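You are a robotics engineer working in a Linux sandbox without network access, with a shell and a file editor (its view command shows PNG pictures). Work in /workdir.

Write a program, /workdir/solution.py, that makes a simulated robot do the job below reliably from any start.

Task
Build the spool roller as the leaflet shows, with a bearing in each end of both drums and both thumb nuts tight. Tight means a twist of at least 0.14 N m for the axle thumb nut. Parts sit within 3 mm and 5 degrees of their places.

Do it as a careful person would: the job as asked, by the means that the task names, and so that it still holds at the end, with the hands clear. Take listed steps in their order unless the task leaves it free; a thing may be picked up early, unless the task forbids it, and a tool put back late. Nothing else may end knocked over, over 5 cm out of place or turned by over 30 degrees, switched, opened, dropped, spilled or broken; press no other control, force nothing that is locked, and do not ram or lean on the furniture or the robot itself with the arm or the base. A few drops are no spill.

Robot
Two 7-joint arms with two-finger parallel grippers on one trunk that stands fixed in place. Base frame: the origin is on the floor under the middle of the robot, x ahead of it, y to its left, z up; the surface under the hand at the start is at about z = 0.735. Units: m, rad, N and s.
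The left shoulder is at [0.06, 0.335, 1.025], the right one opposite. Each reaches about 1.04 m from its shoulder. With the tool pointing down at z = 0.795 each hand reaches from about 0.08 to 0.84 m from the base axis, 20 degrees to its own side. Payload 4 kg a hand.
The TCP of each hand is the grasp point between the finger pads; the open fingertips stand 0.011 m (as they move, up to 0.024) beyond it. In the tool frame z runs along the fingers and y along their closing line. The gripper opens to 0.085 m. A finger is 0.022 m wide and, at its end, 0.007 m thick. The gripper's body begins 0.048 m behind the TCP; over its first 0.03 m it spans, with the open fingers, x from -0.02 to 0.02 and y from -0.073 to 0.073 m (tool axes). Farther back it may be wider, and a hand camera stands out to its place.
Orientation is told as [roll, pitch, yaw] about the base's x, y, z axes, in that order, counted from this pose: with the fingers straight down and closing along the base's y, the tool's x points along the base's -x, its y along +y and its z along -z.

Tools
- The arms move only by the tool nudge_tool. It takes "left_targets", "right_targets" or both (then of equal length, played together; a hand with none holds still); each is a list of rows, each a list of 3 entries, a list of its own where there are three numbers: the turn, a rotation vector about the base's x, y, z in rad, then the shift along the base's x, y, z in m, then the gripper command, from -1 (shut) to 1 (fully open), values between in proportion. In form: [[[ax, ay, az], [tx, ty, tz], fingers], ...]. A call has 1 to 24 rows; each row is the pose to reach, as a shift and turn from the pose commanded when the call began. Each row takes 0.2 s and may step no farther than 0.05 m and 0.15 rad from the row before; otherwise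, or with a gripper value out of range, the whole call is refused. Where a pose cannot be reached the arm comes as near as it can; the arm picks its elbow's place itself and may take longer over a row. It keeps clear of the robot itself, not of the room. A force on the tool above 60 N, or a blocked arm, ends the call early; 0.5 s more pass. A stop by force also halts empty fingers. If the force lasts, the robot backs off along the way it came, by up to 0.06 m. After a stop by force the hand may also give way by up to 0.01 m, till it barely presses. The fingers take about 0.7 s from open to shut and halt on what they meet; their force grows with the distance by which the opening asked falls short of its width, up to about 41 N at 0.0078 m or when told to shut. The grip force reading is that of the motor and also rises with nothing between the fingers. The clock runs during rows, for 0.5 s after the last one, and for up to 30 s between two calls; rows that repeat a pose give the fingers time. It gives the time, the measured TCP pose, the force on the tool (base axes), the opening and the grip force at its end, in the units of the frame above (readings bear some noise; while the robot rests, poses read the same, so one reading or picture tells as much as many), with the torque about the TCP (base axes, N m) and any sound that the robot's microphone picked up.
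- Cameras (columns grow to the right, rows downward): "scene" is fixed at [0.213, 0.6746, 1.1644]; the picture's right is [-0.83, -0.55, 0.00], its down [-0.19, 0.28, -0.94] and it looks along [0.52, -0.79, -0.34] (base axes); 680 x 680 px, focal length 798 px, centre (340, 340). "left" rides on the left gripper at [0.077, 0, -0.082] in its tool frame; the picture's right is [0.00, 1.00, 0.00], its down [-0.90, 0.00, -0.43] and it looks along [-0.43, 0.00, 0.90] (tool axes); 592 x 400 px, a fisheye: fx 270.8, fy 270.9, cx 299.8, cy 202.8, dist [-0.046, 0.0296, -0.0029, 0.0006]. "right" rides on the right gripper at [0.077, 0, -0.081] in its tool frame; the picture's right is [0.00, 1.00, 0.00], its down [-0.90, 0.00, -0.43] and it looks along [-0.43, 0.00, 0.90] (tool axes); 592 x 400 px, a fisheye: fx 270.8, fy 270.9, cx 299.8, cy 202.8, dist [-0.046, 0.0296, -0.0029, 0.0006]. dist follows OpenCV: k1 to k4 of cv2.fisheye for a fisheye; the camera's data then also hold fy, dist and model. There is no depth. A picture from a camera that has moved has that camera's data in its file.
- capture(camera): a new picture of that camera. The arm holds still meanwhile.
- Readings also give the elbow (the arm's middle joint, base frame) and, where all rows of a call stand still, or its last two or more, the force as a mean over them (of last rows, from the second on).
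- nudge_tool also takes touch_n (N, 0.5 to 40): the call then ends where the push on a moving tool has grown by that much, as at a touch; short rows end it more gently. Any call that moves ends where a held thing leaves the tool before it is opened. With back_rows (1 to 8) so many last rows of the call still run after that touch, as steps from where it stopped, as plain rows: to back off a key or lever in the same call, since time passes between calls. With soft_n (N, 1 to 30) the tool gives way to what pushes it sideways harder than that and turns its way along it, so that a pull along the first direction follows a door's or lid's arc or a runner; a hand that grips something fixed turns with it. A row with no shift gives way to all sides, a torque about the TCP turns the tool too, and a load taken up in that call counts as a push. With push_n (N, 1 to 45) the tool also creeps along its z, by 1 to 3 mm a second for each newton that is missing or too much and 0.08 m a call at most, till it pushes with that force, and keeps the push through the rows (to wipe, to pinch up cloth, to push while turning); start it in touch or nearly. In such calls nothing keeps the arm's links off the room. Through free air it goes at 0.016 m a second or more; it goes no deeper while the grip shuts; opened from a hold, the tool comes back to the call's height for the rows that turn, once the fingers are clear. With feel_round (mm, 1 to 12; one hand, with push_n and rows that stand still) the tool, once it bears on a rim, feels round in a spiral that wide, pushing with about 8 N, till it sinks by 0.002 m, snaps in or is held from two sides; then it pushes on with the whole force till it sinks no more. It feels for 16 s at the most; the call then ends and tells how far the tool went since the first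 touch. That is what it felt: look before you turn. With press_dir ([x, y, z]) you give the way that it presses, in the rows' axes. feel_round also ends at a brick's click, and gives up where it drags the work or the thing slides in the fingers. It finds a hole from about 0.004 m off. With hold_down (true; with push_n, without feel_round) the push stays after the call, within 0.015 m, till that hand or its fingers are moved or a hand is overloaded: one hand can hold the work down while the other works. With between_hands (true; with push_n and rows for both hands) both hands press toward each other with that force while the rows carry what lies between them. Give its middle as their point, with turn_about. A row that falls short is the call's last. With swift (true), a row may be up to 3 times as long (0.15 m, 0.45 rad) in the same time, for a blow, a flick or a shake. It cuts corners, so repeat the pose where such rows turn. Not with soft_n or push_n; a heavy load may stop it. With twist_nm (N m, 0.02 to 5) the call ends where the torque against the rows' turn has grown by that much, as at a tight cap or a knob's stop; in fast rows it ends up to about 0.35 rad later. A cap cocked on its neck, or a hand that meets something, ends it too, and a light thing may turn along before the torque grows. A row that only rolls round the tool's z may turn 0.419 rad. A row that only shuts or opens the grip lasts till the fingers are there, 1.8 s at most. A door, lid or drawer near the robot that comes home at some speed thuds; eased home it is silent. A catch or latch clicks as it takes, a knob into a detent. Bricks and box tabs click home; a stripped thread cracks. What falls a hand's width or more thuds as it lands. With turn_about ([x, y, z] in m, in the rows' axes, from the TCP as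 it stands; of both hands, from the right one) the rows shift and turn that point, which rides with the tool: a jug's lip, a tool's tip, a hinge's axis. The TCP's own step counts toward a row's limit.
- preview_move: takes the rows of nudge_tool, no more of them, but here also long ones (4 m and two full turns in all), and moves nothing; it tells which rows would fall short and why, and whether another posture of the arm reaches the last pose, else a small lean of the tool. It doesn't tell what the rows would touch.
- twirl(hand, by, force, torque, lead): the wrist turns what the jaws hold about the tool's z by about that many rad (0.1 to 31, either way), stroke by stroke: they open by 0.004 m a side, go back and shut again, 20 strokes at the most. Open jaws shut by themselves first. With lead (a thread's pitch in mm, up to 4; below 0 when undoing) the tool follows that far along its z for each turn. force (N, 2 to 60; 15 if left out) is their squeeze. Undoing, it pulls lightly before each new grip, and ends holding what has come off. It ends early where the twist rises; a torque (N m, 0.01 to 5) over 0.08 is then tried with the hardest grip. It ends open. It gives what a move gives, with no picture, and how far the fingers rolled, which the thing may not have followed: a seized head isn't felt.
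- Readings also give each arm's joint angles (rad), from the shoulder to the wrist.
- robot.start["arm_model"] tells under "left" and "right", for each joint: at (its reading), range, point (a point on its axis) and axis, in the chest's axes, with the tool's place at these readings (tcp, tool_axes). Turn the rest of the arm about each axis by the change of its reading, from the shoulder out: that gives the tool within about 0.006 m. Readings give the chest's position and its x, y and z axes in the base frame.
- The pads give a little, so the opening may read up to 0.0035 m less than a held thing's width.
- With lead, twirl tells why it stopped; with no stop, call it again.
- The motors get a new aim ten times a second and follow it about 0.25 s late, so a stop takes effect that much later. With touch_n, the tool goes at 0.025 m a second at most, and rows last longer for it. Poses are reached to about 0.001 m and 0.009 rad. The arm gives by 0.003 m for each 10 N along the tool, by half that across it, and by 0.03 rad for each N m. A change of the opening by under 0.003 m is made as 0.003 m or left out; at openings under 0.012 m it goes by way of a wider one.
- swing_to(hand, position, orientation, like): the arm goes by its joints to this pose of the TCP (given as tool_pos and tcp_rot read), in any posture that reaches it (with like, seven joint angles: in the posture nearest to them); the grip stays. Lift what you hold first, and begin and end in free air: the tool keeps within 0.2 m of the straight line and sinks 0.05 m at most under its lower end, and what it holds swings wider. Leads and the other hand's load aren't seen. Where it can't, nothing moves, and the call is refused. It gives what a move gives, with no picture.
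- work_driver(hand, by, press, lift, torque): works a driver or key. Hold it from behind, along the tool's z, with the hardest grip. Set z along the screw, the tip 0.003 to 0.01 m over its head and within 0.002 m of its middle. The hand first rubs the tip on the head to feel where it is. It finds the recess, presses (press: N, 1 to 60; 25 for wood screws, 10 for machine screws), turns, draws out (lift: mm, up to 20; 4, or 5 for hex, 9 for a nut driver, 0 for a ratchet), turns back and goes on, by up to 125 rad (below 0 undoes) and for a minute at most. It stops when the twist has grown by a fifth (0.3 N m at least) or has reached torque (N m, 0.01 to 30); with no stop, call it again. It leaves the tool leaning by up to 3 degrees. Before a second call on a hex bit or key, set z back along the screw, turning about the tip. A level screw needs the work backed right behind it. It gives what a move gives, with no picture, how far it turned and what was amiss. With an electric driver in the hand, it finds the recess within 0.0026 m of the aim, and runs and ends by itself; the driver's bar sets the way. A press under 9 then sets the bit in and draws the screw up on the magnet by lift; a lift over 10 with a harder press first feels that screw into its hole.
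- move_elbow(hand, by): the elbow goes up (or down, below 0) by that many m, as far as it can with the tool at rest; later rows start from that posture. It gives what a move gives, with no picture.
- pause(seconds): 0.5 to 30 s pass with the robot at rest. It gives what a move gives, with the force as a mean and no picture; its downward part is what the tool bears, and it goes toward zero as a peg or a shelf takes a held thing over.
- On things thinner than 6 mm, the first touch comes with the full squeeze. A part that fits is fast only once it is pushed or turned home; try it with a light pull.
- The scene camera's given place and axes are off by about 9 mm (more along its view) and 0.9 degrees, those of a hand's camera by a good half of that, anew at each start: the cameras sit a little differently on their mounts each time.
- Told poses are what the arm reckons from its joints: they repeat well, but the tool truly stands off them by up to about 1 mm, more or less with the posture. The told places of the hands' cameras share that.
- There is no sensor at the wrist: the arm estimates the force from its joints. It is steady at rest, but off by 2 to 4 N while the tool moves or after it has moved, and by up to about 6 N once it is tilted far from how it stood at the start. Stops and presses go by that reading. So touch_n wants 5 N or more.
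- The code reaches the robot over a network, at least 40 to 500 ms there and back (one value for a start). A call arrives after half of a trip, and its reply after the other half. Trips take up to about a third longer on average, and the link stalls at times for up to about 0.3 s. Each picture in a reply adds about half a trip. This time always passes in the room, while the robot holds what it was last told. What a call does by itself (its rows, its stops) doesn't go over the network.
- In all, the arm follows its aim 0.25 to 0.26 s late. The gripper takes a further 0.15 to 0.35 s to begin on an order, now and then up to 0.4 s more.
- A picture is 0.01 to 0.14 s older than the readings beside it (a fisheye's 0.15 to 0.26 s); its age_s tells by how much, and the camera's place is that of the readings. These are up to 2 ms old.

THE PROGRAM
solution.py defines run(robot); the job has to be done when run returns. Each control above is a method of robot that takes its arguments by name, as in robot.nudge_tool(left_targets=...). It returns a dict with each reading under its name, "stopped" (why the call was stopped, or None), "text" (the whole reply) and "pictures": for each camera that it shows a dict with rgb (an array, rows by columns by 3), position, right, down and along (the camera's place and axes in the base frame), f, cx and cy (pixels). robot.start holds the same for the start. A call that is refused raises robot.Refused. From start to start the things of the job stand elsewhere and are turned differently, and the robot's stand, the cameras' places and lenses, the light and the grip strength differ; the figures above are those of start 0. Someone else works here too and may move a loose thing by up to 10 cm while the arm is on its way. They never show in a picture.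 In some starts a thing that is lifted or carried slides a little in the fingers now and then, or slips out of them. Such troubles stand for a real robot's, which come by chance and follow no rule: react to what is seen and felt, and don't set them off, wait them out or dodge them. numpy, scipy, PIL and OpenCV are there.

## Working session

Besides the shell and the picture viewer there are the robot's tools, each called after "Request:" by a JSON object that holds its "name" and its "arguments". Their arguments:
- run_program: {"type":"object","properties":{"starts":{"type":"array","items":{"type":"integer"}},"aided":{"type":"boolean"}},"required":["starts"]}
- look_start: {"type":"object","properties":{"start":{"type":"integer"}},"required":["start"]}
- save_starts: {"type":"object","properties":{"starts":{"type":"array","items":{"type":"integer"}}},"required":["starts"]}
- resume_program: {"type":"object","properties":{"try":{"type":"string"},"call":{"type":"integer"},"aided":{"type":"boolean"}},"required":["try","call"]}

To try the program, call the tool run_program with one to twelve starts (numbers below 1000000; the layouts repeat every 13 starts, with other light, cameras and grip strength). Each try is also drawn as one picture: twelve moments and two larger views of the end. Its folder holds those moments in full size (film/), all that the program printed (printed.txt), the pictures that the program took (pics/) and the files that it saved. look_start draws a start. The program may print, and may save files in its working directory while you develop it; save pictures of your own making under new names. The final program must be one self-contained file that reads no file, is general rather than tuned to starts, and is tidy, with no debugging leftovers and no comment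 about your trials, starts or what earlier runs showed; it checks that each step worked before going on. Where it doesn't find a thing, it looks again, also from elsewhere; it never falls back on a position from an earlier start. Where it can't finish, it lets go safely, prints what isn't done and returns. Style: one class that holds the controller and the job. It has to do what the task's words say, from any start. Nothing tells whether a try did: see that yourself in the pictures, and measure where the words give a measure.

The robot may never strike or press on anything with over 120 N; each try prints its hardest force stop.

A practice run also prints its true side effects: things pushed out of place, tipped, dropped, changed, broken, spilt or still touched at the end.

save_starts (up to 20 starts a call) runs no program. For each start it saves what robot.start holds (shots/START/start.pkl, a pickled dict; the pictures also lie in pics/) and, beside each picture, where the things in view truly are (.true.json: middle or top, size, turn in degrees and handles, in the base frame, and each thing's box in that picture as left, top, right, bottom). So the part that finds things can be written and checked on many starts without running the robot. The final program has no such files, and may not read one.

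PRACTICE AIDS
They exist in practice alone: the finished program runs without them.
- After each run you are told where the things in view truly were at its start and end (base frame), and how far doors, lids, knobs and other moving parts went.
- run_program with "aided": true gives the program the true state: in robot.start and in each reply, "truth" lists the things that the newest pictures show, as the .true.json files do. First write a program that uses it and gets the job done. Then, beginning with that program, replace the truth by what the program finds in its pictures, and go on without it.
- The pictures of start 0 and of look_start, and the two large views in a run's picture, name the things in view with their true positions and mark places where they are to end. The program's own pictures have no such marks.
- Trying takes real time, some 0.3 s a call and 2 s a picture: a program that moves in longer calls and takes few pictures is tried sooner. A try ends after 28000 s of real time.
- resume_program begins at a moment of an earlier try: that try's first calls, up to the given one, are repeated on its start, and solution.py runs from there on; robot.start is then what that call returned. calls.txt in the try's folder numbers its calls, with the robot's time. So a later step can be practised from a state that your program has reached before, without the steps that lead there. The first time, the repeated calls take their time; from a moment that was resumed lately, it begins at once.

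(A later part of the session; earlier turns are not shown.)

```bash
cd /workdir && cut -c1-200 runs/013_start0/dev.log | head -190
```

```text
     6.2 go        r [ 0.6001 -0.4094  0.9803] az 10 tilt 15 err [0.1 0.6 0.3] 0.006 w 85.2 f 0 F [-2.4, 2.3, -0.7] Tz -0.10  
     8.9 go        l [0.6848 0.1216 0.8855] az -165 tilt 0 err [ 0.2 -0.2 -0.5] 0.006 w 85.2 f 0 F [-1.4, -0.7, 1.2] Tz -0.11  
  look #0 left (calibrate) elbow [0.4111, 0.2658, 1.248] q [0.195, 1.019, -0.386, 0.77, 0.33, 1.401, 2.416]
    13.2 go        l [0.6846 0.1224 0.8867] az -125 tilt -0 err [-0.   0.6  0.7] 0.005 w 85.2 f 0 F [-1.4, 0.2, 2.4] Tz -0.11  
  look #1 left (calibrate) elbow [0.4049, 0.252, 1.253] q [0.237, 1.0, -0.257, 0.778, 0.223, 1.382, 1.763]
    18.6 go        l [0.6843 0.122  0.8853] az -55 tilt 0 err [-0.3  0.2 -0.7] 0.003 w 85.2 f 0 F [0.3, -0.4, 2.1] Tz -0.03  
  look #2 left (calibrate) elbow [0.3951, 0.2291, 1.2589] q [0.309, 0.981, -0.03, 0.796, 0.026, 1.361, 0.63]
    23.8 go        l [0.6843 0.1212 0.8857] az 15 tilt -0 err [-0.3 -0.6 -0.3] 0.003 w 85.2 f 0 F [0.2, 0.1, 1.7] Tz -0.07  
  look #3 left (calibrate) elbow [0.3871, 0.2019, 1.256] q [0.387, 0.986, 0.199, 0.787, -0.169, 1.382, -0.504]
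    28.3 go        l [0.705  0.0918 0.8962] az -20 tilt 37 err [ 0.4 -0.   0.2] 0.007 w 85.2 f 0 F [-1.0, 0.5, 0.3] Tz -0.20  
  look #4 left (calibrate) elbow [0.3101, 0.2412, 1.3507] q [0.363, 0.682, 0.016, 1.614, -0.026, 0.195, 0.017]
    32.5 go        l [0.7045 0.2323 0.8957] az -20 tilt 37 err [-0.1  0.5 -0.3] 0.004 w 85.2 f 0 F [-0.2, -1.0, 1.8] Tz -0.13  
  look #5 left (calibrate) elbow [0.313, 0.367, 1.3588] q [-0.126, 0.658, -0.298, 1.712, 0.024, 0.171, 0.269]
    39.7 go        l [0.5999 0.4092 0.9799] az -10 tilt 15 err [-0.1 -0.8 -0.1] 0.008 w 85.2 f 0 F [0.0, -1.1, 1.3] Tz -0.07  
    45.1 go        r [ 0.6653 -0.0707  0.886 ] az 165 tilt 0 err [0.4 0.3 0. ] 0.004 w 85.2 f 0 F [-1.7, 1.9, -0.3] Tz -0.02  
  look #6 right (calibrate) elbow [0.4109, -0.2511, 1.2431] q [0.237, 1.033, -0.515, 0.778, 0.44, 1.408, 2.279]
    49.4 go        r [ 0.6654 -0.071   0.8863] az 125 tilt -0 err [ 0.5 -0.   0.3] 0.007 w 85.2 f 0 F [-1.7, 0.7, -0.5] Tz -0.01  
  look #7 right (calibrate) elbow [0.4051, -0.237, 1.2479] q [0.279, 1.018, -0.386, 0.771, 0.333, 1.4, 1.641]
    54.9 go        r [ 0.6646 -0.0714  0.8852] az 55 tilt 0 err [-0.3 -0.4 -0.8] 0.007 w 85.2 f 0 F [0.2, -0.2, -1.9] Tz -0.05  
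  look #8 right (calibrate) elbow [0.3911, -0.216, 1.2579] q [0.347, 0.984, -0.155, 0.799, 0.129, 1.36, 0.496]
    60.1 go        r [ 0.6641 -0.0703  0.8867] az -15 tilt -0 err [-0.8  0.7  0.7] 0.006 w 85.2 f 0 F [0.3, 0.9, 0.3] Tz -0.03  
  look #9 right (calibrate) elbow [0.381, -0.1881, 1.257] q [0.431, 0.984, 0.082, 0.785, -0.07, 1.379, -0.634]
    64.8 go        r [ 0.6858 -0.0413  0.8959] az 20 tilt 37 err [ 0.9 -0.3 -0.1] 0.004 w 85.2 f 0 F [1.8, 0.7, -0.7] Tz -0.03  
  look #10 right (calibrate) elbow [0.2991, -0.2122, 1.35] q [0.48, 0.686, 0.033, 1.604, 0.204, 0.213, -0.3]
    68.9 go        r [ 0.6841 -0.18    0.8962] az 20 tilt 37 err [-0.8  1.   0.2] 0.002 w 85.2 f 0 F [-0.6, -1.1, -1.7] Tz 0.11  
  look #11 right (calibrate) elbow [0.305, -0.3281, 1.3671] q [0.03, 0.625, -0.234, 1.763, 0.248, 0.131, -0.065]
    adopt axle cheek match 0.93 at [0.6711 0.0197 0.7495] lean 0.0 yaw -90.2  TRUE err [ 1.  -0.3 -0. ] tilt 0 yaw -90.0
    adopt loose cheek match 0.88 at [0.7911 0.0201 0.7585] lean 0.0 yaw -90.2  TRUE err [1.1 0.1 0.5] tilt 0 yaw -90.0
    adopt drum match 0.95 at [ 0.783  -0.2542  0.783 ] lean 0.0 yaw -0.3  TRUE err [ 1.  -2.2  0. ] tilt 0 yaw 103.0
    adopt drum match 0.90 at [0.6522 0.3129 0.783 ] lean 0.0 yaw -6.3  TRUE err [0.2 0.9 0. ] tilt 0 yaw 20.0
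    adopt bearing match 0.98 at [0.635  0.1557 0.7565] lean 0.0 yaw 0.0  TRUE err [0.  0.7 0.5] tilt 0 yaw -90.0
    adopt bearing match 0.98 at [0.655  0.2158 0.7565] lean 0.0 yaw -0.0  TRUE err [0.  0.8 0.5] tilt 0 yaw -90.0
    adopt bearing match 0.97 at [ 0.6362 -0.1148  0.7565] lean 0.0 yaw 0.0  TRUE err [1.2 0.2 0.5] tilt 0 yaw -90.0
    adopt bearing match 0.96 at [ 0.6557 -0.1746  0.7565] lean 0.0 yaw 0.0  TRUE err [0.7 0.4 0.5] tilt 0 yaw -90.0
    adopt nut match 0.94 at [0.593  0.1325 0.753 ] lean 0.0 yaw -9.1  TRUE err [-0.   0.5  0. ] tilt 0 yaw 152.0
    adopt nut match 0.80 at [ 0.5485 -0.0788  0.7474] lean 60.8 yaw -145.4  TRUE err [2.5 0.2 0.4] tilt 61 yaw -108.0
== lower bearing 1
    89.9 rise      l [0.5995 0.409  0.9794] az -10 tilt 15 err [-0.5 -1.  -0.6] 0.007 w 85.2 f 0 F [-1.2, -0.5, 0.1] Tz -0.10  
    91.2 rise      r [ 0.6845 -0.1806  0.8961] az 20 tilt 37 err [0.1 0.  0. ] 0.000 w 85.2 f 0 F [-0.1, -0.3, -1.0] Tz 0.11  
    plan 4.2s bearing left cost 3.95 [0.635  0.1557 0.7755] az -15 tilt 0 point [ 0.  0. 19.]
    98.6 go        r [ 0.6007 -0.4096  0.9796] az 10 tilt 15 err [ 0.7  0.4 -0.4] 0.005 w 85.2 f 0 F [-1.8, -0.4, -1.0] Tz -0.03  
   101.0 go        l [0.635  0.1551 0.8817] az -15 tilt -0 err [-0.  -0.6 -1. ] 0.010 w 38.4 f 0 F [-1.0, -0.1, 2.8] Tz -0.08  
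  look #12 left (pick) elbow [0.3659, 0.2681, 1.307] q [0.216, 0.838, -0.166, 1.119, 0.134, 1.199, -0.11]
    measure bearing match 0.92 at [0.6356 0.1554 0.7565] lean 0.0 yaw -15.0 moved [ 0.6 -0.3 -0. ] [-0. -0. -0.] TRUE err [0.6 0.4 0.5] tilt 0 yaw -90.0
   104.6 pick      l [0.6356 0.1555 0.8826] az -15 tilt -0 err [ 0.   0.1 -0.3] 0.006 w 38.4 f 0 F [-1.0, -0.1, 2.2] Tz -0.02  
   108.5 approach  l [0.6355 0.1559 0.8097] az -15 tilt -0 err [-0.1  0.5 -0.8] 0.006 w 38.4 f 0 F [-0.9, 0.4, 4.4] Tz -0.03  
  look #13 left (pick) elbow [0.3879, 0.263, 1.2798] q [0.218, 0.922, -0.152, 1.196, 0.141, 1.038, -0.126]
    measure bearing match 0.92 at [0.6351 0.1553 0.7565] lean 0.0 yaw -15.0 moved [-0.5 -0.  -0. ] [-0. -0.  0.] TRUE err [0.1 0.3 0.5] tilt 0 yaw -90.0
   112.0 pick      l [0.6349 0.1545 0.8102] az -15 tilt 0 err [-0.2 -0.8  0. ] 0.006 w 38.4 f 0 F [-0.7, 1.7, 3.2] Tz -0.15  
   114.3 approach  l [0.635 0.155 0.775] az -15 tilt 0 err [-0.1 -0.3 -0.5] 0.006 w 38.4 f 0 F [-1.7, -0.3, 2.6] Tz -0.18  
   116.2 set_finge l [0.6352 0.1549 0.7755] az -15 tilt 0 err [ 0.1 -0.4  0. ] 0.008 w 21.3 f 40 F [-1.4, 0.0, 1.8] Tz -0.21  
   121.6 rise      l [0.6352 0.1555 0.8838] az -15 tilt 0 err [ 0.1  0.2 -0.2] 0.008 w 21.3 f 40 F [-0.9, 0.4, -0.1] Tz -0.27  
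   123.4 go        l [0.6715 0.0693 0.884 ] az -15 tilt -0 err [ 0.2  0.  -0.1] 0.005 w 21.3 f 41 F [-1.0, 0.7, 1.5] Tz -0.19  
  look #14 left (line_up) elbow [0.3948, 0.213, 1.251] q [0.351, 1.005, -0.145, 0.761, 0.117, 1.374, -0.183]
    measure axle cheek match 0.90 at [0.6701 0.0204 0.7495] lean 0.0 yaw -89.9 moved [-0.9  0.7  0. ] [-0.   0.   0.3] TRUE err [0.1 0.4 0. ] tilt 0 yaw -90.0
    measure bearing match 0.91 at [0.6708 0.0694 0.8648] lean 0.2 yaw -15.1 moved [-0.7 -0.2 -0.1] [ 0.   0.1 -0. ] TRUE err [-0.2  0.4 -0.2] tilt 4 yaw -90.0
   127.0 line_up   l [0.671  0.0703 0.884 ] az -15 tilt 0 err [ 0.2  0.1 -0.1] 0.004 w 21.3 f 41 F [0.8, -0.5, 1.6] Tz -0.15  
   131.8 lower_ont l [0.6704 0.0699 0.7945] az -15 tilt 0 err [-0.4 -0.3 -0.2] 0.004 w 21.3 f 41 F [-1.1, -0.4, 3.2] Tz -0.16  
   133.4 set_finge l [0.6705 0.07   0.7943] az -15 tilt 0 err [-0.3 -0.2 -0.4] 0.002 w 33.3 f 0 F [-0.9, -0.9, 3.1] Tz -0.09  
   138.0 rise      l [0.6709 0.0701 0.8841] az -15 tilt 0 err [ 0.1 -0.1  0.7] 0.001 w 33.3 f 0 F [-0.1, -0.6, -0.3] Tz -0.23  
   140.0 go        l [0.6503 0.0753 0.8961] az -15 tilt 10 err [-0.4 -0.3  0. ] 0.005 w 40.5 f 0 F [-0.1, -0.6, 0.7] Tz -0.26  
  look #15 left (watch) elbow [0.3431, 0.2311, 1.3199] q [0.356, 0.796, -0.127, 1.171, 0.145, 1.009, -0.239]
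    measure axle cheek match 0.89 at [0.6702 0.0195 0.7495] lean 0.0 yaw -90.2 moved [ 0.  -0.9 -0. ] [-0.  -0.  -0.3] TRUE err [ 0.2 -0.5  0. ] tilt 0 yaw -90.0
    seat True bearing match 0.91 at [0.6703 0.0697 0.7561] lean 0.0 yaw -90.2 moved [-0.1  0.2 -0.4] [-0. -0. -0.] TRUE err [ 0.3 -0.3  0.1] tilt 0 yaw -91.0
PRINT lower bearing 1: in place
== lower bearing 2
   143.8 rise      l [0.6503 0.0753 0.896 ] az -15 tilt 10 err [0. 0. 0.] 0.000 w 40.5 f 0 F [-0.1, -0.5, 0.7] Tz -0.26  
   145.8 rise      r [ 0.5995 -0.41    0.9793] az 10 tilt 15 err [-0.5  0.  -0.7] 0.005 w 85.2 f 0 F [-0.6, 0.4, -2.4] Tz -0.01  
    plan 3.4s bearing right cost 4.22 [ 0.6557 -0.1746  0.7755] az 15 tilt 0 point [ 0.  0. 19.]
   152.8 go        l [0.6005 0.4086 0.9794] az -10 tilt 15 err [ 0.5 -1.4 -0.6] 0.003 w 40.5 f 0 F [-0.7, 0.4, 2.0] Tz -0.16  
   155.2 go        r [ 0.6558 -0.1747  0.8821] az 15 tilt -0 err [ 0.1 -0.1 -0.6] 0.005 w 38.1 f 0 F [-1.3, -0.6, 0.4] Tz -0.14  
  look #16 right (pick) elbow [0.384, -0.298, 1.2912] q [0.115, 0.89, -0.316, 1.044, 0.258, 1.244, -0.14]
    measure bearing match 0.92 at [ 0.6554 -0.1749  0.7565] lean 0.0 yaw 15.0 moved [-0.3 -0.3 -0. ] [ 0. -0.  0.] TRUE err [0.4 0.1 0.5] tilt 0 yaw -90.0
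   158.6 pick      r [ 0.6557 -0.175   0.8828] az 15 tilt 0 err [ 0.3 -0.1 -0.1] 0.004 w 38.1 f 0 F [-0.8, 0.3, -1.1] Tz -0.05  
   162.6 approach  r [ 0.6559 -0.1747  0.8101] az 15 tilt -0 err [ 0.5  0.2 -0.4] 0.003 w 38.1 f 0 F [-0.9, 0.4, -1.1] Tz -0.04  
  look #17 right (pick) elbow [0.4038, -0.2941, 1.265] q [0.12, 0.969, -0.293, 1.122, 0.272, 1.087, -0.155]
    measure bearing match 0.92 at [ 0.6555 -0.1754  0.7564] lean 0.0 yaw 15.0 moved [ 0.1 -0.5 -0. ] [ 0. -0. -0.] TRUE err [ 0.5 -0.4  0.4] tilt 0 yaw -90.0
   166.1 pick      r [ 0.6554 -0.1754  0.8104] az 15 tilt 0 err [-0.1  0.   0. ] 0.002 w 38.1 f 0 F [-1.4, 1.5, -0.6] Tz -0.04  
   168.6 approach  r [ 0.6549 -0.1753  0.7749] az 15 tilt -0 err [-0.6  0.1 -0.5] 0.003 w 38.1 f 0 F [-1.4, 0.6, 0.4] Tz 0.01  
   170.3 set_finge r [ 0.6551 -0.1752  0.7753] az 15 tilt 0 err [-0.4  0.2 -0.1] 0.007 w 21.3 f 40 F [-0.6, 0.5, 0.3] Tz -0.01  
   175.7 rise      r [ 0.6553 -0.175   0.8846] az 15 tilt 0 err [-0.2  0.4  0.6] 0.005 w 21.3 f 40 F [-0.5, 1.2, -0.8] Tz -0.12  
   178.0 go        r [ 0.6692 -0.0298  0.8841] az 14 tilt -0 err [-0.4  0.5  0.1] 0.008 w 21.3 f 41 F [-0.7, 0.7, 0.4] Tz 0.00  
  look #18 right (line_up) elbow [0.404, -0.195, 1.226] q [0.387, 1.077, -0.257, 0.62, 0.229, 1.466, -0.286]
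    measure axle cheek match 0.88 at [0.6705 0.0201 0.7495] lean 0.0 yaw -90.2 moved [0.3 0.6 0. ] [ 0.  0. -0.] TRUE err [0.5 0.1 0. ] tilt 0 yaw -90.0
    measure bearing match 0.89 at [ 0.6684 -0.0308  0.8637] lean 0.2 yaw 14.8 moved [-0.9  0.  -1.2] [ 0.  -0.2  0. ] TRUE err [-0.6 -0.8 -1.3] tilt 0 yaw -90.0
   181.8 go        r [ 0.6706 -0.0293  0.8833] az 14 tilt -0 err [-0.4  0.4 -0.7] 0.004 w 21.3 f 41 F [0.0, 0.5, -0.3] Tz -0.03  
  look #19 right (line_up) elbow [0.405, -0.1941, 1.2231] q [0.391, 1.084, -0.257, 0.602, 0.229, 1.475, -0.284]
    measure axle cheek match 0.86 at [0.6704 0.0202 0.7495] lean 0.0 yaw -90.2 moved [-0.1  0.2  0. ] [0. 0. 0.] TRUE err [0.4 0.3 0. ] tilt 0 yaw -90.0
    measure bearing match 0.88 at [ 0.6696 -0.0297  0.863 ] lean 0.2 yaw 14.8 moved [-0.4 -0.1 -0.6] [ 0.  -0.1  0. ] TRUE err [-1.4 -0.7 -2. ] tilt 0 yaw -90.0
   185.3 line_up   r [ 0.6719 -0.0298  0.8845] az 15 tilt -0 err [ 0.5 -0.3  0.3] 0.009 w 21.3 f 41 F [0.3, 2.2, -1.4] Tz -0.10  
   187.8 lower_ont r [ 0.6726 -0.0297  0.8647] az 15 tilt -0 err [ 1.2 -0.2 70. ] 0.007 w 21.3 f 41 F [0.5, 0.0, 0.3] Tz 0.05 stopped in row 2 (right hand): the force on the tool changed by as much as
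   189.7 rise      r [ 0.6724 -0.0298  0.8848] az 15 tilt -0 err [-0.2 -0.1  0.5] 0.002 w 21.3 f 41 F [0.0, -0.5, -1.0] Tz 0.02  
   191.2 go        r [ 0.671  -0.0293  0.8847] az 14 tilt 0 err [-0.4  0.2  0.5] 0.006 w 21.3 f 41 F [-1.0, 2.3, -1.7] Tz -0.05  
  look #20 right (line_up) elbow [0.4052, -0.194, 1.2231] q [0.391, 1.084, -0.251, 0.6, 0.223, 1.475, -0.283]
    measure axle cheek match 0.84 at [0.6706 0.0201 0.7495] lean 0.0 yaw -90.3 moved [ 0.2 -0.1  0. ] [ 0.  0. -0.] TRUE err [0.6 0.1 0. ] tilt 0 yaw -90.0
    measure bearing match 0.87 at [ 0.6696 -0.03    0.8633] lean 0.2 yaw 14.8 moved [-0.2 -0.  -0.3] [-0.  0. -0.] TRUE err [-1.4 -1.  -2.7] tilt 0 yaw -90.0
   195.1 line_up   r [ 0.6717 -0.0289  0.8842] az 15 tilt -0 err [-0.   0.7 -0.3] 0.005 w 21.3 f 40 F [-0.6, 1.4, -3.2] Tz -0.04  
   197.5 lower_ont r [ 0.6723 -0.0291  0.8646] az 15 tilt -0 err [ 0.6  0.5 69.6] 0.005 w 21.3 f 41 F [0.0, 0.0, -0.1] Tz 0.00 stopped in row 2 (right hand): the force on the tool changed by as much a
   199.6 rise      r [ 0.6717 -0.0295  0.8849] az 15 tilt -0 err [-0.6 -0.4  0.3] 0.000 w 21.3 f 40 F [-1.2, -0.7, -1.7] Tz -0.12  
   200.9 go        r [ 0.6716 -0.0294  0.8841] az 15 tilt -0 err [-0.1  0.2 -0.4] 0.005 w 21.3 f 41 F [-1.2, -0.7, -1.7] Tz -0.13  
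  look #21 right (line_up) elbow [0.4069, -0.1941, 1.2209] q [0.389, 1.091, -0.251, 0.585, 0.215, 1.491, -0.271]
    measure axle cheek match 0.90 at [0.6706 0.02   0.7495] lean 0.0 yaw -90.3 moved [-0.  -0.1  0. ] [ 0.  0. -0.] TRUE err [0.6 0.1 0. ] tilt 0 yaw -90.0
    measure bearing match 0.88 at [ 0.6692 -0.0305  0.8633] lean 0.5 yaw 15.1 moved [-0.1 -0.  -0.1] [-0.   0.1  0. ] TRUE err [-0.8 -0.5 -2.7] tilt 1 yaw -90.0
   204.4 line_up   r [ 0.6724 -0.029   0.885 ] az 15 tilt 0 err [0.7 0.6 0.3] 0.005 w 21.3 f 41 F [-1.3, -0.1, -0.4] Tz 0.02  
   207.1 lower_ont r [ 0.6736 -0.0283  0.8647] az 15 tilt 0 err [ 1.3  0.3 70. ] 0.008 w 21.3 f 41 F [0.1, 2.0, -0.8] Tz -0.07 stopped in row 3 (right hand): the force on the tool changed by as much a
   208.9 rise      r [ 0.6722 -0.0279  0.885 ] az 15 tilt 0 err [-1.4  0.4  0.3] 0.005 w 21.3 f 41 F [-1.3, -0.3, -1.3] Tz -0.09  
   210.4 go        r [ 0.6709 -0.0291  0.885 ] az 15 tilt 0 err [-0.8  0.5  0.3] 0.004 w 21.3 f 41 F [-0.8, 0.7, -2.6] Tz -0.04  
  look #22 right (line_up) elbow [0.4039, -0.1932, 1.2241] q [0.394, 1.082, -0.241, 0.604, 0.216, 1.473, -0.276]
    measure axle cheek match 0.90 at [0.6705 0.0202 0.7495] lean 0.0 yaw -90.3 moved [-0.1  0.1  0. ] [0. 0. 0.] TRUE err [0.5 0.2 0. ] tilt 0 yaw -90.0
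    measure bearing match 0.86 at [ 0.6693 -0.0293  0.8631] lean 0.2 yaw 15.1 moved [0.1 0.  0.1] [-0.   0.1 -0. ] TRUE err [-0.7 -0.3 -2.9] tilt 1 yaw -90.0
   213.7 line_up   r [ 0.6714 -0.0302  0.8844] az 15 tilt 0 err [-0.1 -0.7 -0.1] 0.003 w 21.3 f 41 F [0.1, 0.1, -0.9] Tz -0.10  
   218.7 lower_ont r [ 0.6708 -0.0299  0.7964] az 15 tilt -0 err [ 0.5 -0.4  1.4] 0.004 w 21.3 f 41 F [0.0, 0.9, 0.2] Tz -0.01  
   220.4 set_finge r [ 0.671  -0.0299  0.7964] az 15 tilt -0 err [ 0.7 -0.4  1.4] 0.004 w 33.3 f 0 F [0.1, 0.7, 2.3] Tz 0.00  
   224.9 rise      r [ 0.6708 -0.0294  0.884 ] az 15 tilt -0 err [0.5 0.1 0.8] 0.005 w 33.3 f 0 F [-2.2, 1.7, -2.7] Tz -0.07  
   227.0 go        r [ 0.6511 -0.0351  0.8964] az 15 tilt 10 err [ 0.2 -0.1  0.3] 0.007 w 39.9 f 0 F [0.6, 1.3, -1.1] Tz -0.06  
  look #23 right (watch) elbow [0.356, -0.218, 1.3019] q [0.38, 0.853, -0.22, 1.066, 0.237, 1.079, -0.354]
    measure axle cheek match 0.89 at [0.671  0.0212 0.7495] lean 0.0 yaw -90.1 moved [0.5 1.  0. ] [0.  0.  0.2] TRUE err [1.  0.2 0. ] tilt 0 yaw -90.0
    seat True bearing match 0.86 at [ 0.6708 -0.029   0.7563] lean 0.0 yaw -90.1 moved [-0.1 -0.2 -0.2] [ 0. -0. -0.] TRUE err [0.8 0.  0.3] tilt 0 yaw -90.0
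PRINT lower bearing 2: in place
== drum 1
   231.4 rise      l [0.6002 0.41   0.9795] az -10 tilt 15 err [ 0.2 -0.  -0.5] 0.003 w 40.5 f 0 F [-0.6, -1.0, 1.8] Tz -0.08  
   232.6 rise      r [ 0.6512 -0.0351  0.8963] az 15 tilt 10 err [0. 0. 0.] 0.000 w 39.9 f 0 F [0.6, 1.3, -1.1] Tz -0.08  
    plan 0.1s drum left cost 0.01 [0.6488 0.3129 0.8279] az 0 tilt 20 point [ 0.  0. 10.]
   235.7 go        r [ 0.6001 -0.4099  0.9806] az 10 tilt 15 err [0.1 0.1 0.6] 0.006 w 39.9 f 0 F [-1.6, 1.9, -2.1] Tz -0.07  
   237.5 go        l [0.6488 0.3128 0.8828] az 0 tilt 20 err [ 0.  -0.1 -0.3] 0.004 w 52.5 f 0 F [-1.6, 1.4, 2.3] Tz -0.30  
  look #24 left (pick) elbow [0.2991, 0.3361, 1.371] q [-0.005, 0.606, -0.061, 1.646, 0.098, 0.545, -0.115]
    measure drum match 0.89 at [0.6519 0.3123 0.783 ] lean 0.0 yaw -0.0 moved [-0.3 -0.6  0. ] [ 0. -0. -0.] TRUE err [-0.1  0.3  0. ] tilt 0 yaw 20.0
   241.2 pick      l [0.6492 0.3119 0.8832] az 0 tilt 20 err [ 0.7 -0.4  0.1] 0.004 w 52.5 f 0 F [-1.6, 2.4, 2.5] Tz -0.27  
   243.1 approach  l [0.6491 0.3122 0.863 ] az 0 tilt 20 err [ 0.6 -0.1  0.1] 0.003 w 52.5 f 0 F [-0.1, 0.7, 2.8] Tz -0.11  
  look #25 left (pick) elbow [0.3101, 0.335, 1.3629] q [0.002, 0.637, -0.054, 1.665, 0.101, 0.494, -0.12]
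    measure drum match 0.88 at [0.6517 0.3123 0.7831] lean 0.0 yaw -0.0 moved [-0.2 -0.   0.1] [ 0. -0.  0.] TRUE err [-0.3  0.3  0.1] tilt 0 yaw 20.0
   246.6 pick      l [0.6488 0.3126 0.8635] az -0 tilt 20 err [0.5 0.3 0.1] 0.006 w 52.5 f 0 F [-0.6, 0.0, 1.7] Tz -0.13  
   249.1 approach  l [0.6478 0.3121 0.8269] az -0 tilt 20 err [-0.5 -0.2 -1.1] 0.007 w 52.5 f 0 F [0.3, 0.2, 2.4] Tz -0.10  
   251.2 set_finge l [0.648  0.312  0.8275] az -0 tilt 20 err [-0.3 -0.3 -0.5] 0.006 w 35.7 f 41 F [0.1, 0.2, 2.6] Tz -0.10  
   256.8 rise      l [0.6477 0.3123 0.9405] az -0 tilt 20 err [-0.6 -0.  -0.9] 0.006 w 35.7 f 41 F [0.0, -0.7, -1.7] Tz -0.17  
   259.2 go        l [0.6673 0.0715 0.9403] az -1 tilt 20 err [-0.   0.6 -1.1] 0.006 w 35.7 f 41 F [-1.5, 1.3, 1.4] Tz -0.18  
  look #26 left (line_up) elbow [0.3021, 0.2081, 1.3469] q [0.487, 0.7, 0.028, 1.246, 0.169, 0.89, -0.543]
    measure axle cheek match 0.85 at [0.6703 0.0209 0.7495] lean 0.0 yaw -89.9 moved [-0.6 -0.3 -0. ] [ 0.  -0.   0.2] TRUE err [ 0.3 -0.1  0. ] tilt 0 yaw -90.0
    measure drum match 0.87 at [0.6709 0.0711 0.8964] lean 0.1 yaw -0.4 moved [ 0.3 -0.3  0.2] [ 0.2 -0.  -0. ] TRUE err [-0.1  0.1  0.4] tilt 0 yaw 19.0
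   262.6 line_up   l [0.6669 0.0709 0.9416] az -0 tilt 20 err [ 0.6 -0.1  0.4] 0.002 w 35.7 f 41 F [-0.7, 0.8, 0.4] Tz -0.14  
   268.4 lower_ont l [0.6665 0.0712 0.8356] az -0 tilt 20 err [0.2 0.2 3.4] 0.002 w 35.7 f 41 F [-0.3, -0.5, 3.0] Tz 0.07 stopped in row 4 (left hand): the force on the tool changed by as much as was 
   270.1 set_finge l [0.6666 0.0712 0.8356] az -0 tilt 20 err [0.1 0.  0. ] 0.002 w 47.1 f 0 F [-0.2, -0.5, 2.5] Tz 0.06  
   273.0 rise      l [0.6661 0.0709 0.8841] az -0 tilt 20 err [-0.4 -0.3  0.2] 0.000 w 47.1 f 0 F [-0.3, 0.1, -1.4] Tz -0.11  
   274.9 go        l [0.6508 0.0755 0.8953] az -15 tilt 10 err [-0.1 -0.5  0.3] 0.004 w 47.1 f 0 F [0.1, -0.1, 1.2] Tz -0.18  
  look #27 left (watch) elbow [0.3431, 0.2289, 1.319] q [0.361, 0.798, -0.115, 1.169, 0.134, 1.007, -0.234]
    measure axle cheek match 0.90 at [0.6702 0.0205 0.7495] lean 0.0 yaw -90.0 moved [-0.2 -0.3 -0. ] [-0.  -0.  -0.1] TRUE err [ 0.2 -0.5  0. ] tilt 0 yaw -90.0
    seat True drum match 0.87 at [0.6702 0.0711 0.7921] lean 0.1 yaw -90.0 moved [0.1 0.5 1.1] [-0.1  0.   0. ] TRUE err [0.2 0.1 1.1] tilt 0 yaw 20.0
PRINT drum 1: in place
== drum 2
   278.5 rise      l [0.6508 0.0759 0.8949] az -15 tilt 10 err [0. 0. 0.] 0.000 w 47.1 f 0 F [0.0, -0.3, 1.0] Tz -0.19  
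   279.7 rise      r [ 0.5998 -0.4103  0.9803] az 10 tilt 15 err [-0.2 -0.3  0.3] 0.006 w 39.9 f 0 F [-0.9, 2.0, -1.4] Tz -0.08  
    plan 0.0s drum right cost 0.01 [ 0.7795 -0.2542  0.8279] az 0 tilt 20 point [ 0.  0. 10.]
   282.8 go        l [0.6004 0.4103 0.9801] az -10 tilt 15 err [0.4 0.3 0.1] 0.003 w 47.1 f 0 F [-1.0, -2.0, 2.7] Tz -0.22  
   285.2 go        r [ 0.7796 -0.2548  0.8834] az 0 tilt 20 err [ 0.1 -0.6  0.3] 0.009 w 51.9 f 0 F [-1.8, -0.9, -0.9] Tz 0.06  
  look #28 right (pick) elbow [0.387, -0.3151, 1.2891] q [0.061, 0.894, -0.131, 1.058, 0.192, 0.855, -0.22]
    measure drum match 0.90 at [ 0.7829 -0.2528  0.783 ] lean 0.0 yaw -0.0 moved [-0.   1.3  0. ] [ 0. -0. -0.] TRUE err [ 0.9 -0.8  0. ] tilt 0 yaw 103.0
   288.8 pick      r [ 0.7799 -0.2529  0.8831] az -0 tilt 20 err [ 0.4 -0.1 -0.3] 0.004 w 51.9 f 0 F [-0.5, 0.1, -1.3] Tz 0.04  
   290.9 approach  r [ 0.7803 -0.2528  0.863 ] az -0 tilt 20 err [0.8 0.  0.1] 0.004 w 51.9 f 0 F [0.0, 0.3, 0.1] Tz 0.00  
  look #29 right (pick) elbow [0.393, -0.3119, 1.2808] q [0.07, 0.918, -0.12, 1.075, 0.195, 0.815, -0.239]
    measure drum match 0.90 at [ 0.783 -0.253  0.783] lean 0.0 yaw -0.0 moved [ 0.1 -0.2  0. ] [ 0. -0. -0.] TRUE err [ 1. -1.  0.] tilt 0 yaw 103.0
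   294.4 pick      r [ 0.7793 -0.2529  0.8624] az -0 tilt 20 err [-0.3  0.1 -0.9] 0.004 w 51.9 f 0 F [-1.3, 0.2, -1.1] Tz 0.03  
   296.9 approach  r [ 0.7789 -0.2532  0.8271] az -0 tilt 20 err [-0.7 -0.2 -0.8] 0.006 w 51.9 f 0 F [0.9, -0.9, -0.1] Tz 0.15  
   299.3 set_finge r [ 0.7791 -0.2531  0.8277] az -0 tilt 20 err [-0.5 -0.1 -0.2] 0.006 w 35.1 f 41 F [0.8, -1.1, 0.0] Tz 0.16  
   304.8 rise      r [ 0.7793 -0.2531  0.9414] az -0 tilt 20 err [-0.3 -0.1 -0.4] 0.006 w 35.1 f 41 F [-0.9, 0.7, -2.1] Tz 0.01  
   307.5 go        r [ 0.6654 -0.0292  0.9406] az 0 tilt 20 err [-0.8  0.4 -1.1] 0.005 w 35.1 f 41 F [-2.3, -1.7, -0.1] Tz 0.06  
  look #30 right (line_up) elbow [0.311, -0.195, 1.334] q [0.511, 0.747, -0.052, 1.159, 0.262, 0.948, -0.67]
    measure axle cheek match 0.90 at [0.6709 0.0217 0.7495] lean 0.0 yaw -90.1 moved [0.8 1.1 0. ] [ 0.  0. -0.] TRUE err [0.9 0.7 0. ] tilt 0 yaw -90.0
    measure drum match 0.85 at [ 0.6699 -0.0294  0.8965] lean 0.3 yaw 0.2 moved [0.2 0.  0.2] [ 0.1  0.  -0. ] TRUE err [ 0.9 -0.4 -0.5] tilt 0 yaw 103.0
   311.2 line_up   r [ 0.6673 -0.0277  0.9418] az -1 tilt 20 err [0.6 0.7 0.4] 0.007 w 35.1 f 40 F [1.6, 0.2, -1.2] Tz 0.00  
   317.0 lower_ont r [ 0.6671 -0.0287  0.8353] az -1 tilt 21 err [ 0.4 -0.3  2.9] 0.009 w 35.1 f 40 F [-1.2, -0.8, 1.8] Tz 0.07  
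   318.6 set_finge r [ 0.6667 -0.0283  0.8326] az -1 tilt 21 err [-0.   0.1  0.2] 0.009 w 46.8 f 0 F [-0.3, -0.9, 1.2] Tz 0.10  
   321.7 rise      r [ 0.667  -0.0285  0.8847] az -1 tilt 21 err [ 0.3 -0.1  0.6] 0.008 w 46.8 f 0 F [-1.2, 0.4, 0.0] Tz -0.08  
   323.5 go        r [ 0.6511 -0.0334  0.8952] az 15 tilt 10 err [-0.5  0.1  0. ] 0.009 w 46.8 f 0 F [0.5, 0.2, -0.8] Tz -0.01  
  look #31 right (watch) elbow [0.352, -0.2139, 1.3049] q [0.396, 0.845, -0.19, 1.084, 0.213, 1.052, -0.344]
    measure axle cheek match 0.88 at [0.6709 0.0211 0.7495] lean 0.0 yaw -90.0 moved [-0.  -0.6 -0. ] [0. 0. 0.] TRUE err [0.9 0.1 0. ] tilt 0 yaw -90.0
    seat True drum match 0.85 at [ 0.6707 -0.0288  0.7912] lean 0.1 yaw -90.0 moved [-0.2  0.1  0.2] [0.1 0.1 0. ] TRUE err [0.7 0.2 0.2] tilt 0 yaw 102.0
PRINT drum 2: in place
== upper bearing 1
   327.2 rise      l [0.6    0.4096 0.9801] az -10 tilt 15 err [ 0.  -0.4  0.1] 0.002 w 47.1 f 0 F [-1.2, -0.5, 2.3] Tz -0.18  
   328.5 rise      r [ 0.6512 -0.0333  0.8954] az 15 tilt 10 err [0. 0. 0.] 0.000 w 46.8 f 0 F [1.2, 0.8, -1.2] Tz -0.05  
    plan 2.0s bearing right cost 5.12 [ 0.6283 -0.1228  0.7731] az 45 tilt 37 point [-1.  0. 20.]
   332.7 go        r [ 0.6276 -0.121   0.8847] az 45 tilt 37 err [-0.7  1.8 -0. ] 0.011 w 38.1 f 0 F [1.6, -1.3, -2.2] Tz 0.28  
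  look #32 right (pick) elbow [0.3229, -0.4051, 1.3449] q [-0.255, 0.716, -0.658, 1.806, 0.311, 0.194, 0.342]
    measure bearing match 0.91 at [ 0.6362 -0.1157  0.7565] lean 0.0 yaw 45.0 moved [-0.  -0.9 -0. ] [ 0. -0. -0.] TRUE err [ 1.2 -0.7  0.5] tilt 0 yaw -90.0
   336.2 pick      r [ 0.628  -0.1237  0.8847] az 45 tilt 37 err [-0.2 -0.1  0.1] 0.003 w 38.1 f 0 F [0.3, -1.0, -2.1] Tz 0.15  
   340.3 approach  r [ 0.6284 -0.1241  0.808 ] az 45 tilt 37 err [ 0.2 -0.5 -0.1] 0.003 w 38.1 f 0 F [1.0, -1.9, -1.1] Tz 0.23  
  look #33 right (pick) elbow [0.367, -0.396, 1.305] q [-0.192, 0.85, -0.543, 1.859, 0.342, -0.012, 0.361]
    measure bearing match 0.92 at [ 0.6369 -0.1166  0.7565] lean 0.0 yaw 45.0 moved [ 0.7 -0.9 -0. ] [-0.  0.  0.] TRUE err [ 1.9 -1.6  0.5] tilt 0 yaw -90.0
   344.0 pick      r [ 0.6284 -0.1242  0.8083] az 45 tilt 37 err [-0.6  0.3 -0.1] 0.003 w 38.1 f 0 F [1.0, -1.9, -1.1] Tz 0.22  
   346.6 approach  r [ 0.6281 -0.1239  0.7728] az 45 tilt 37 err [-0.9  0.6 -0.3] 0.002 w 38.1 f 0 F [-1.8, -1.9, -2.8] Tz 0.06  
```

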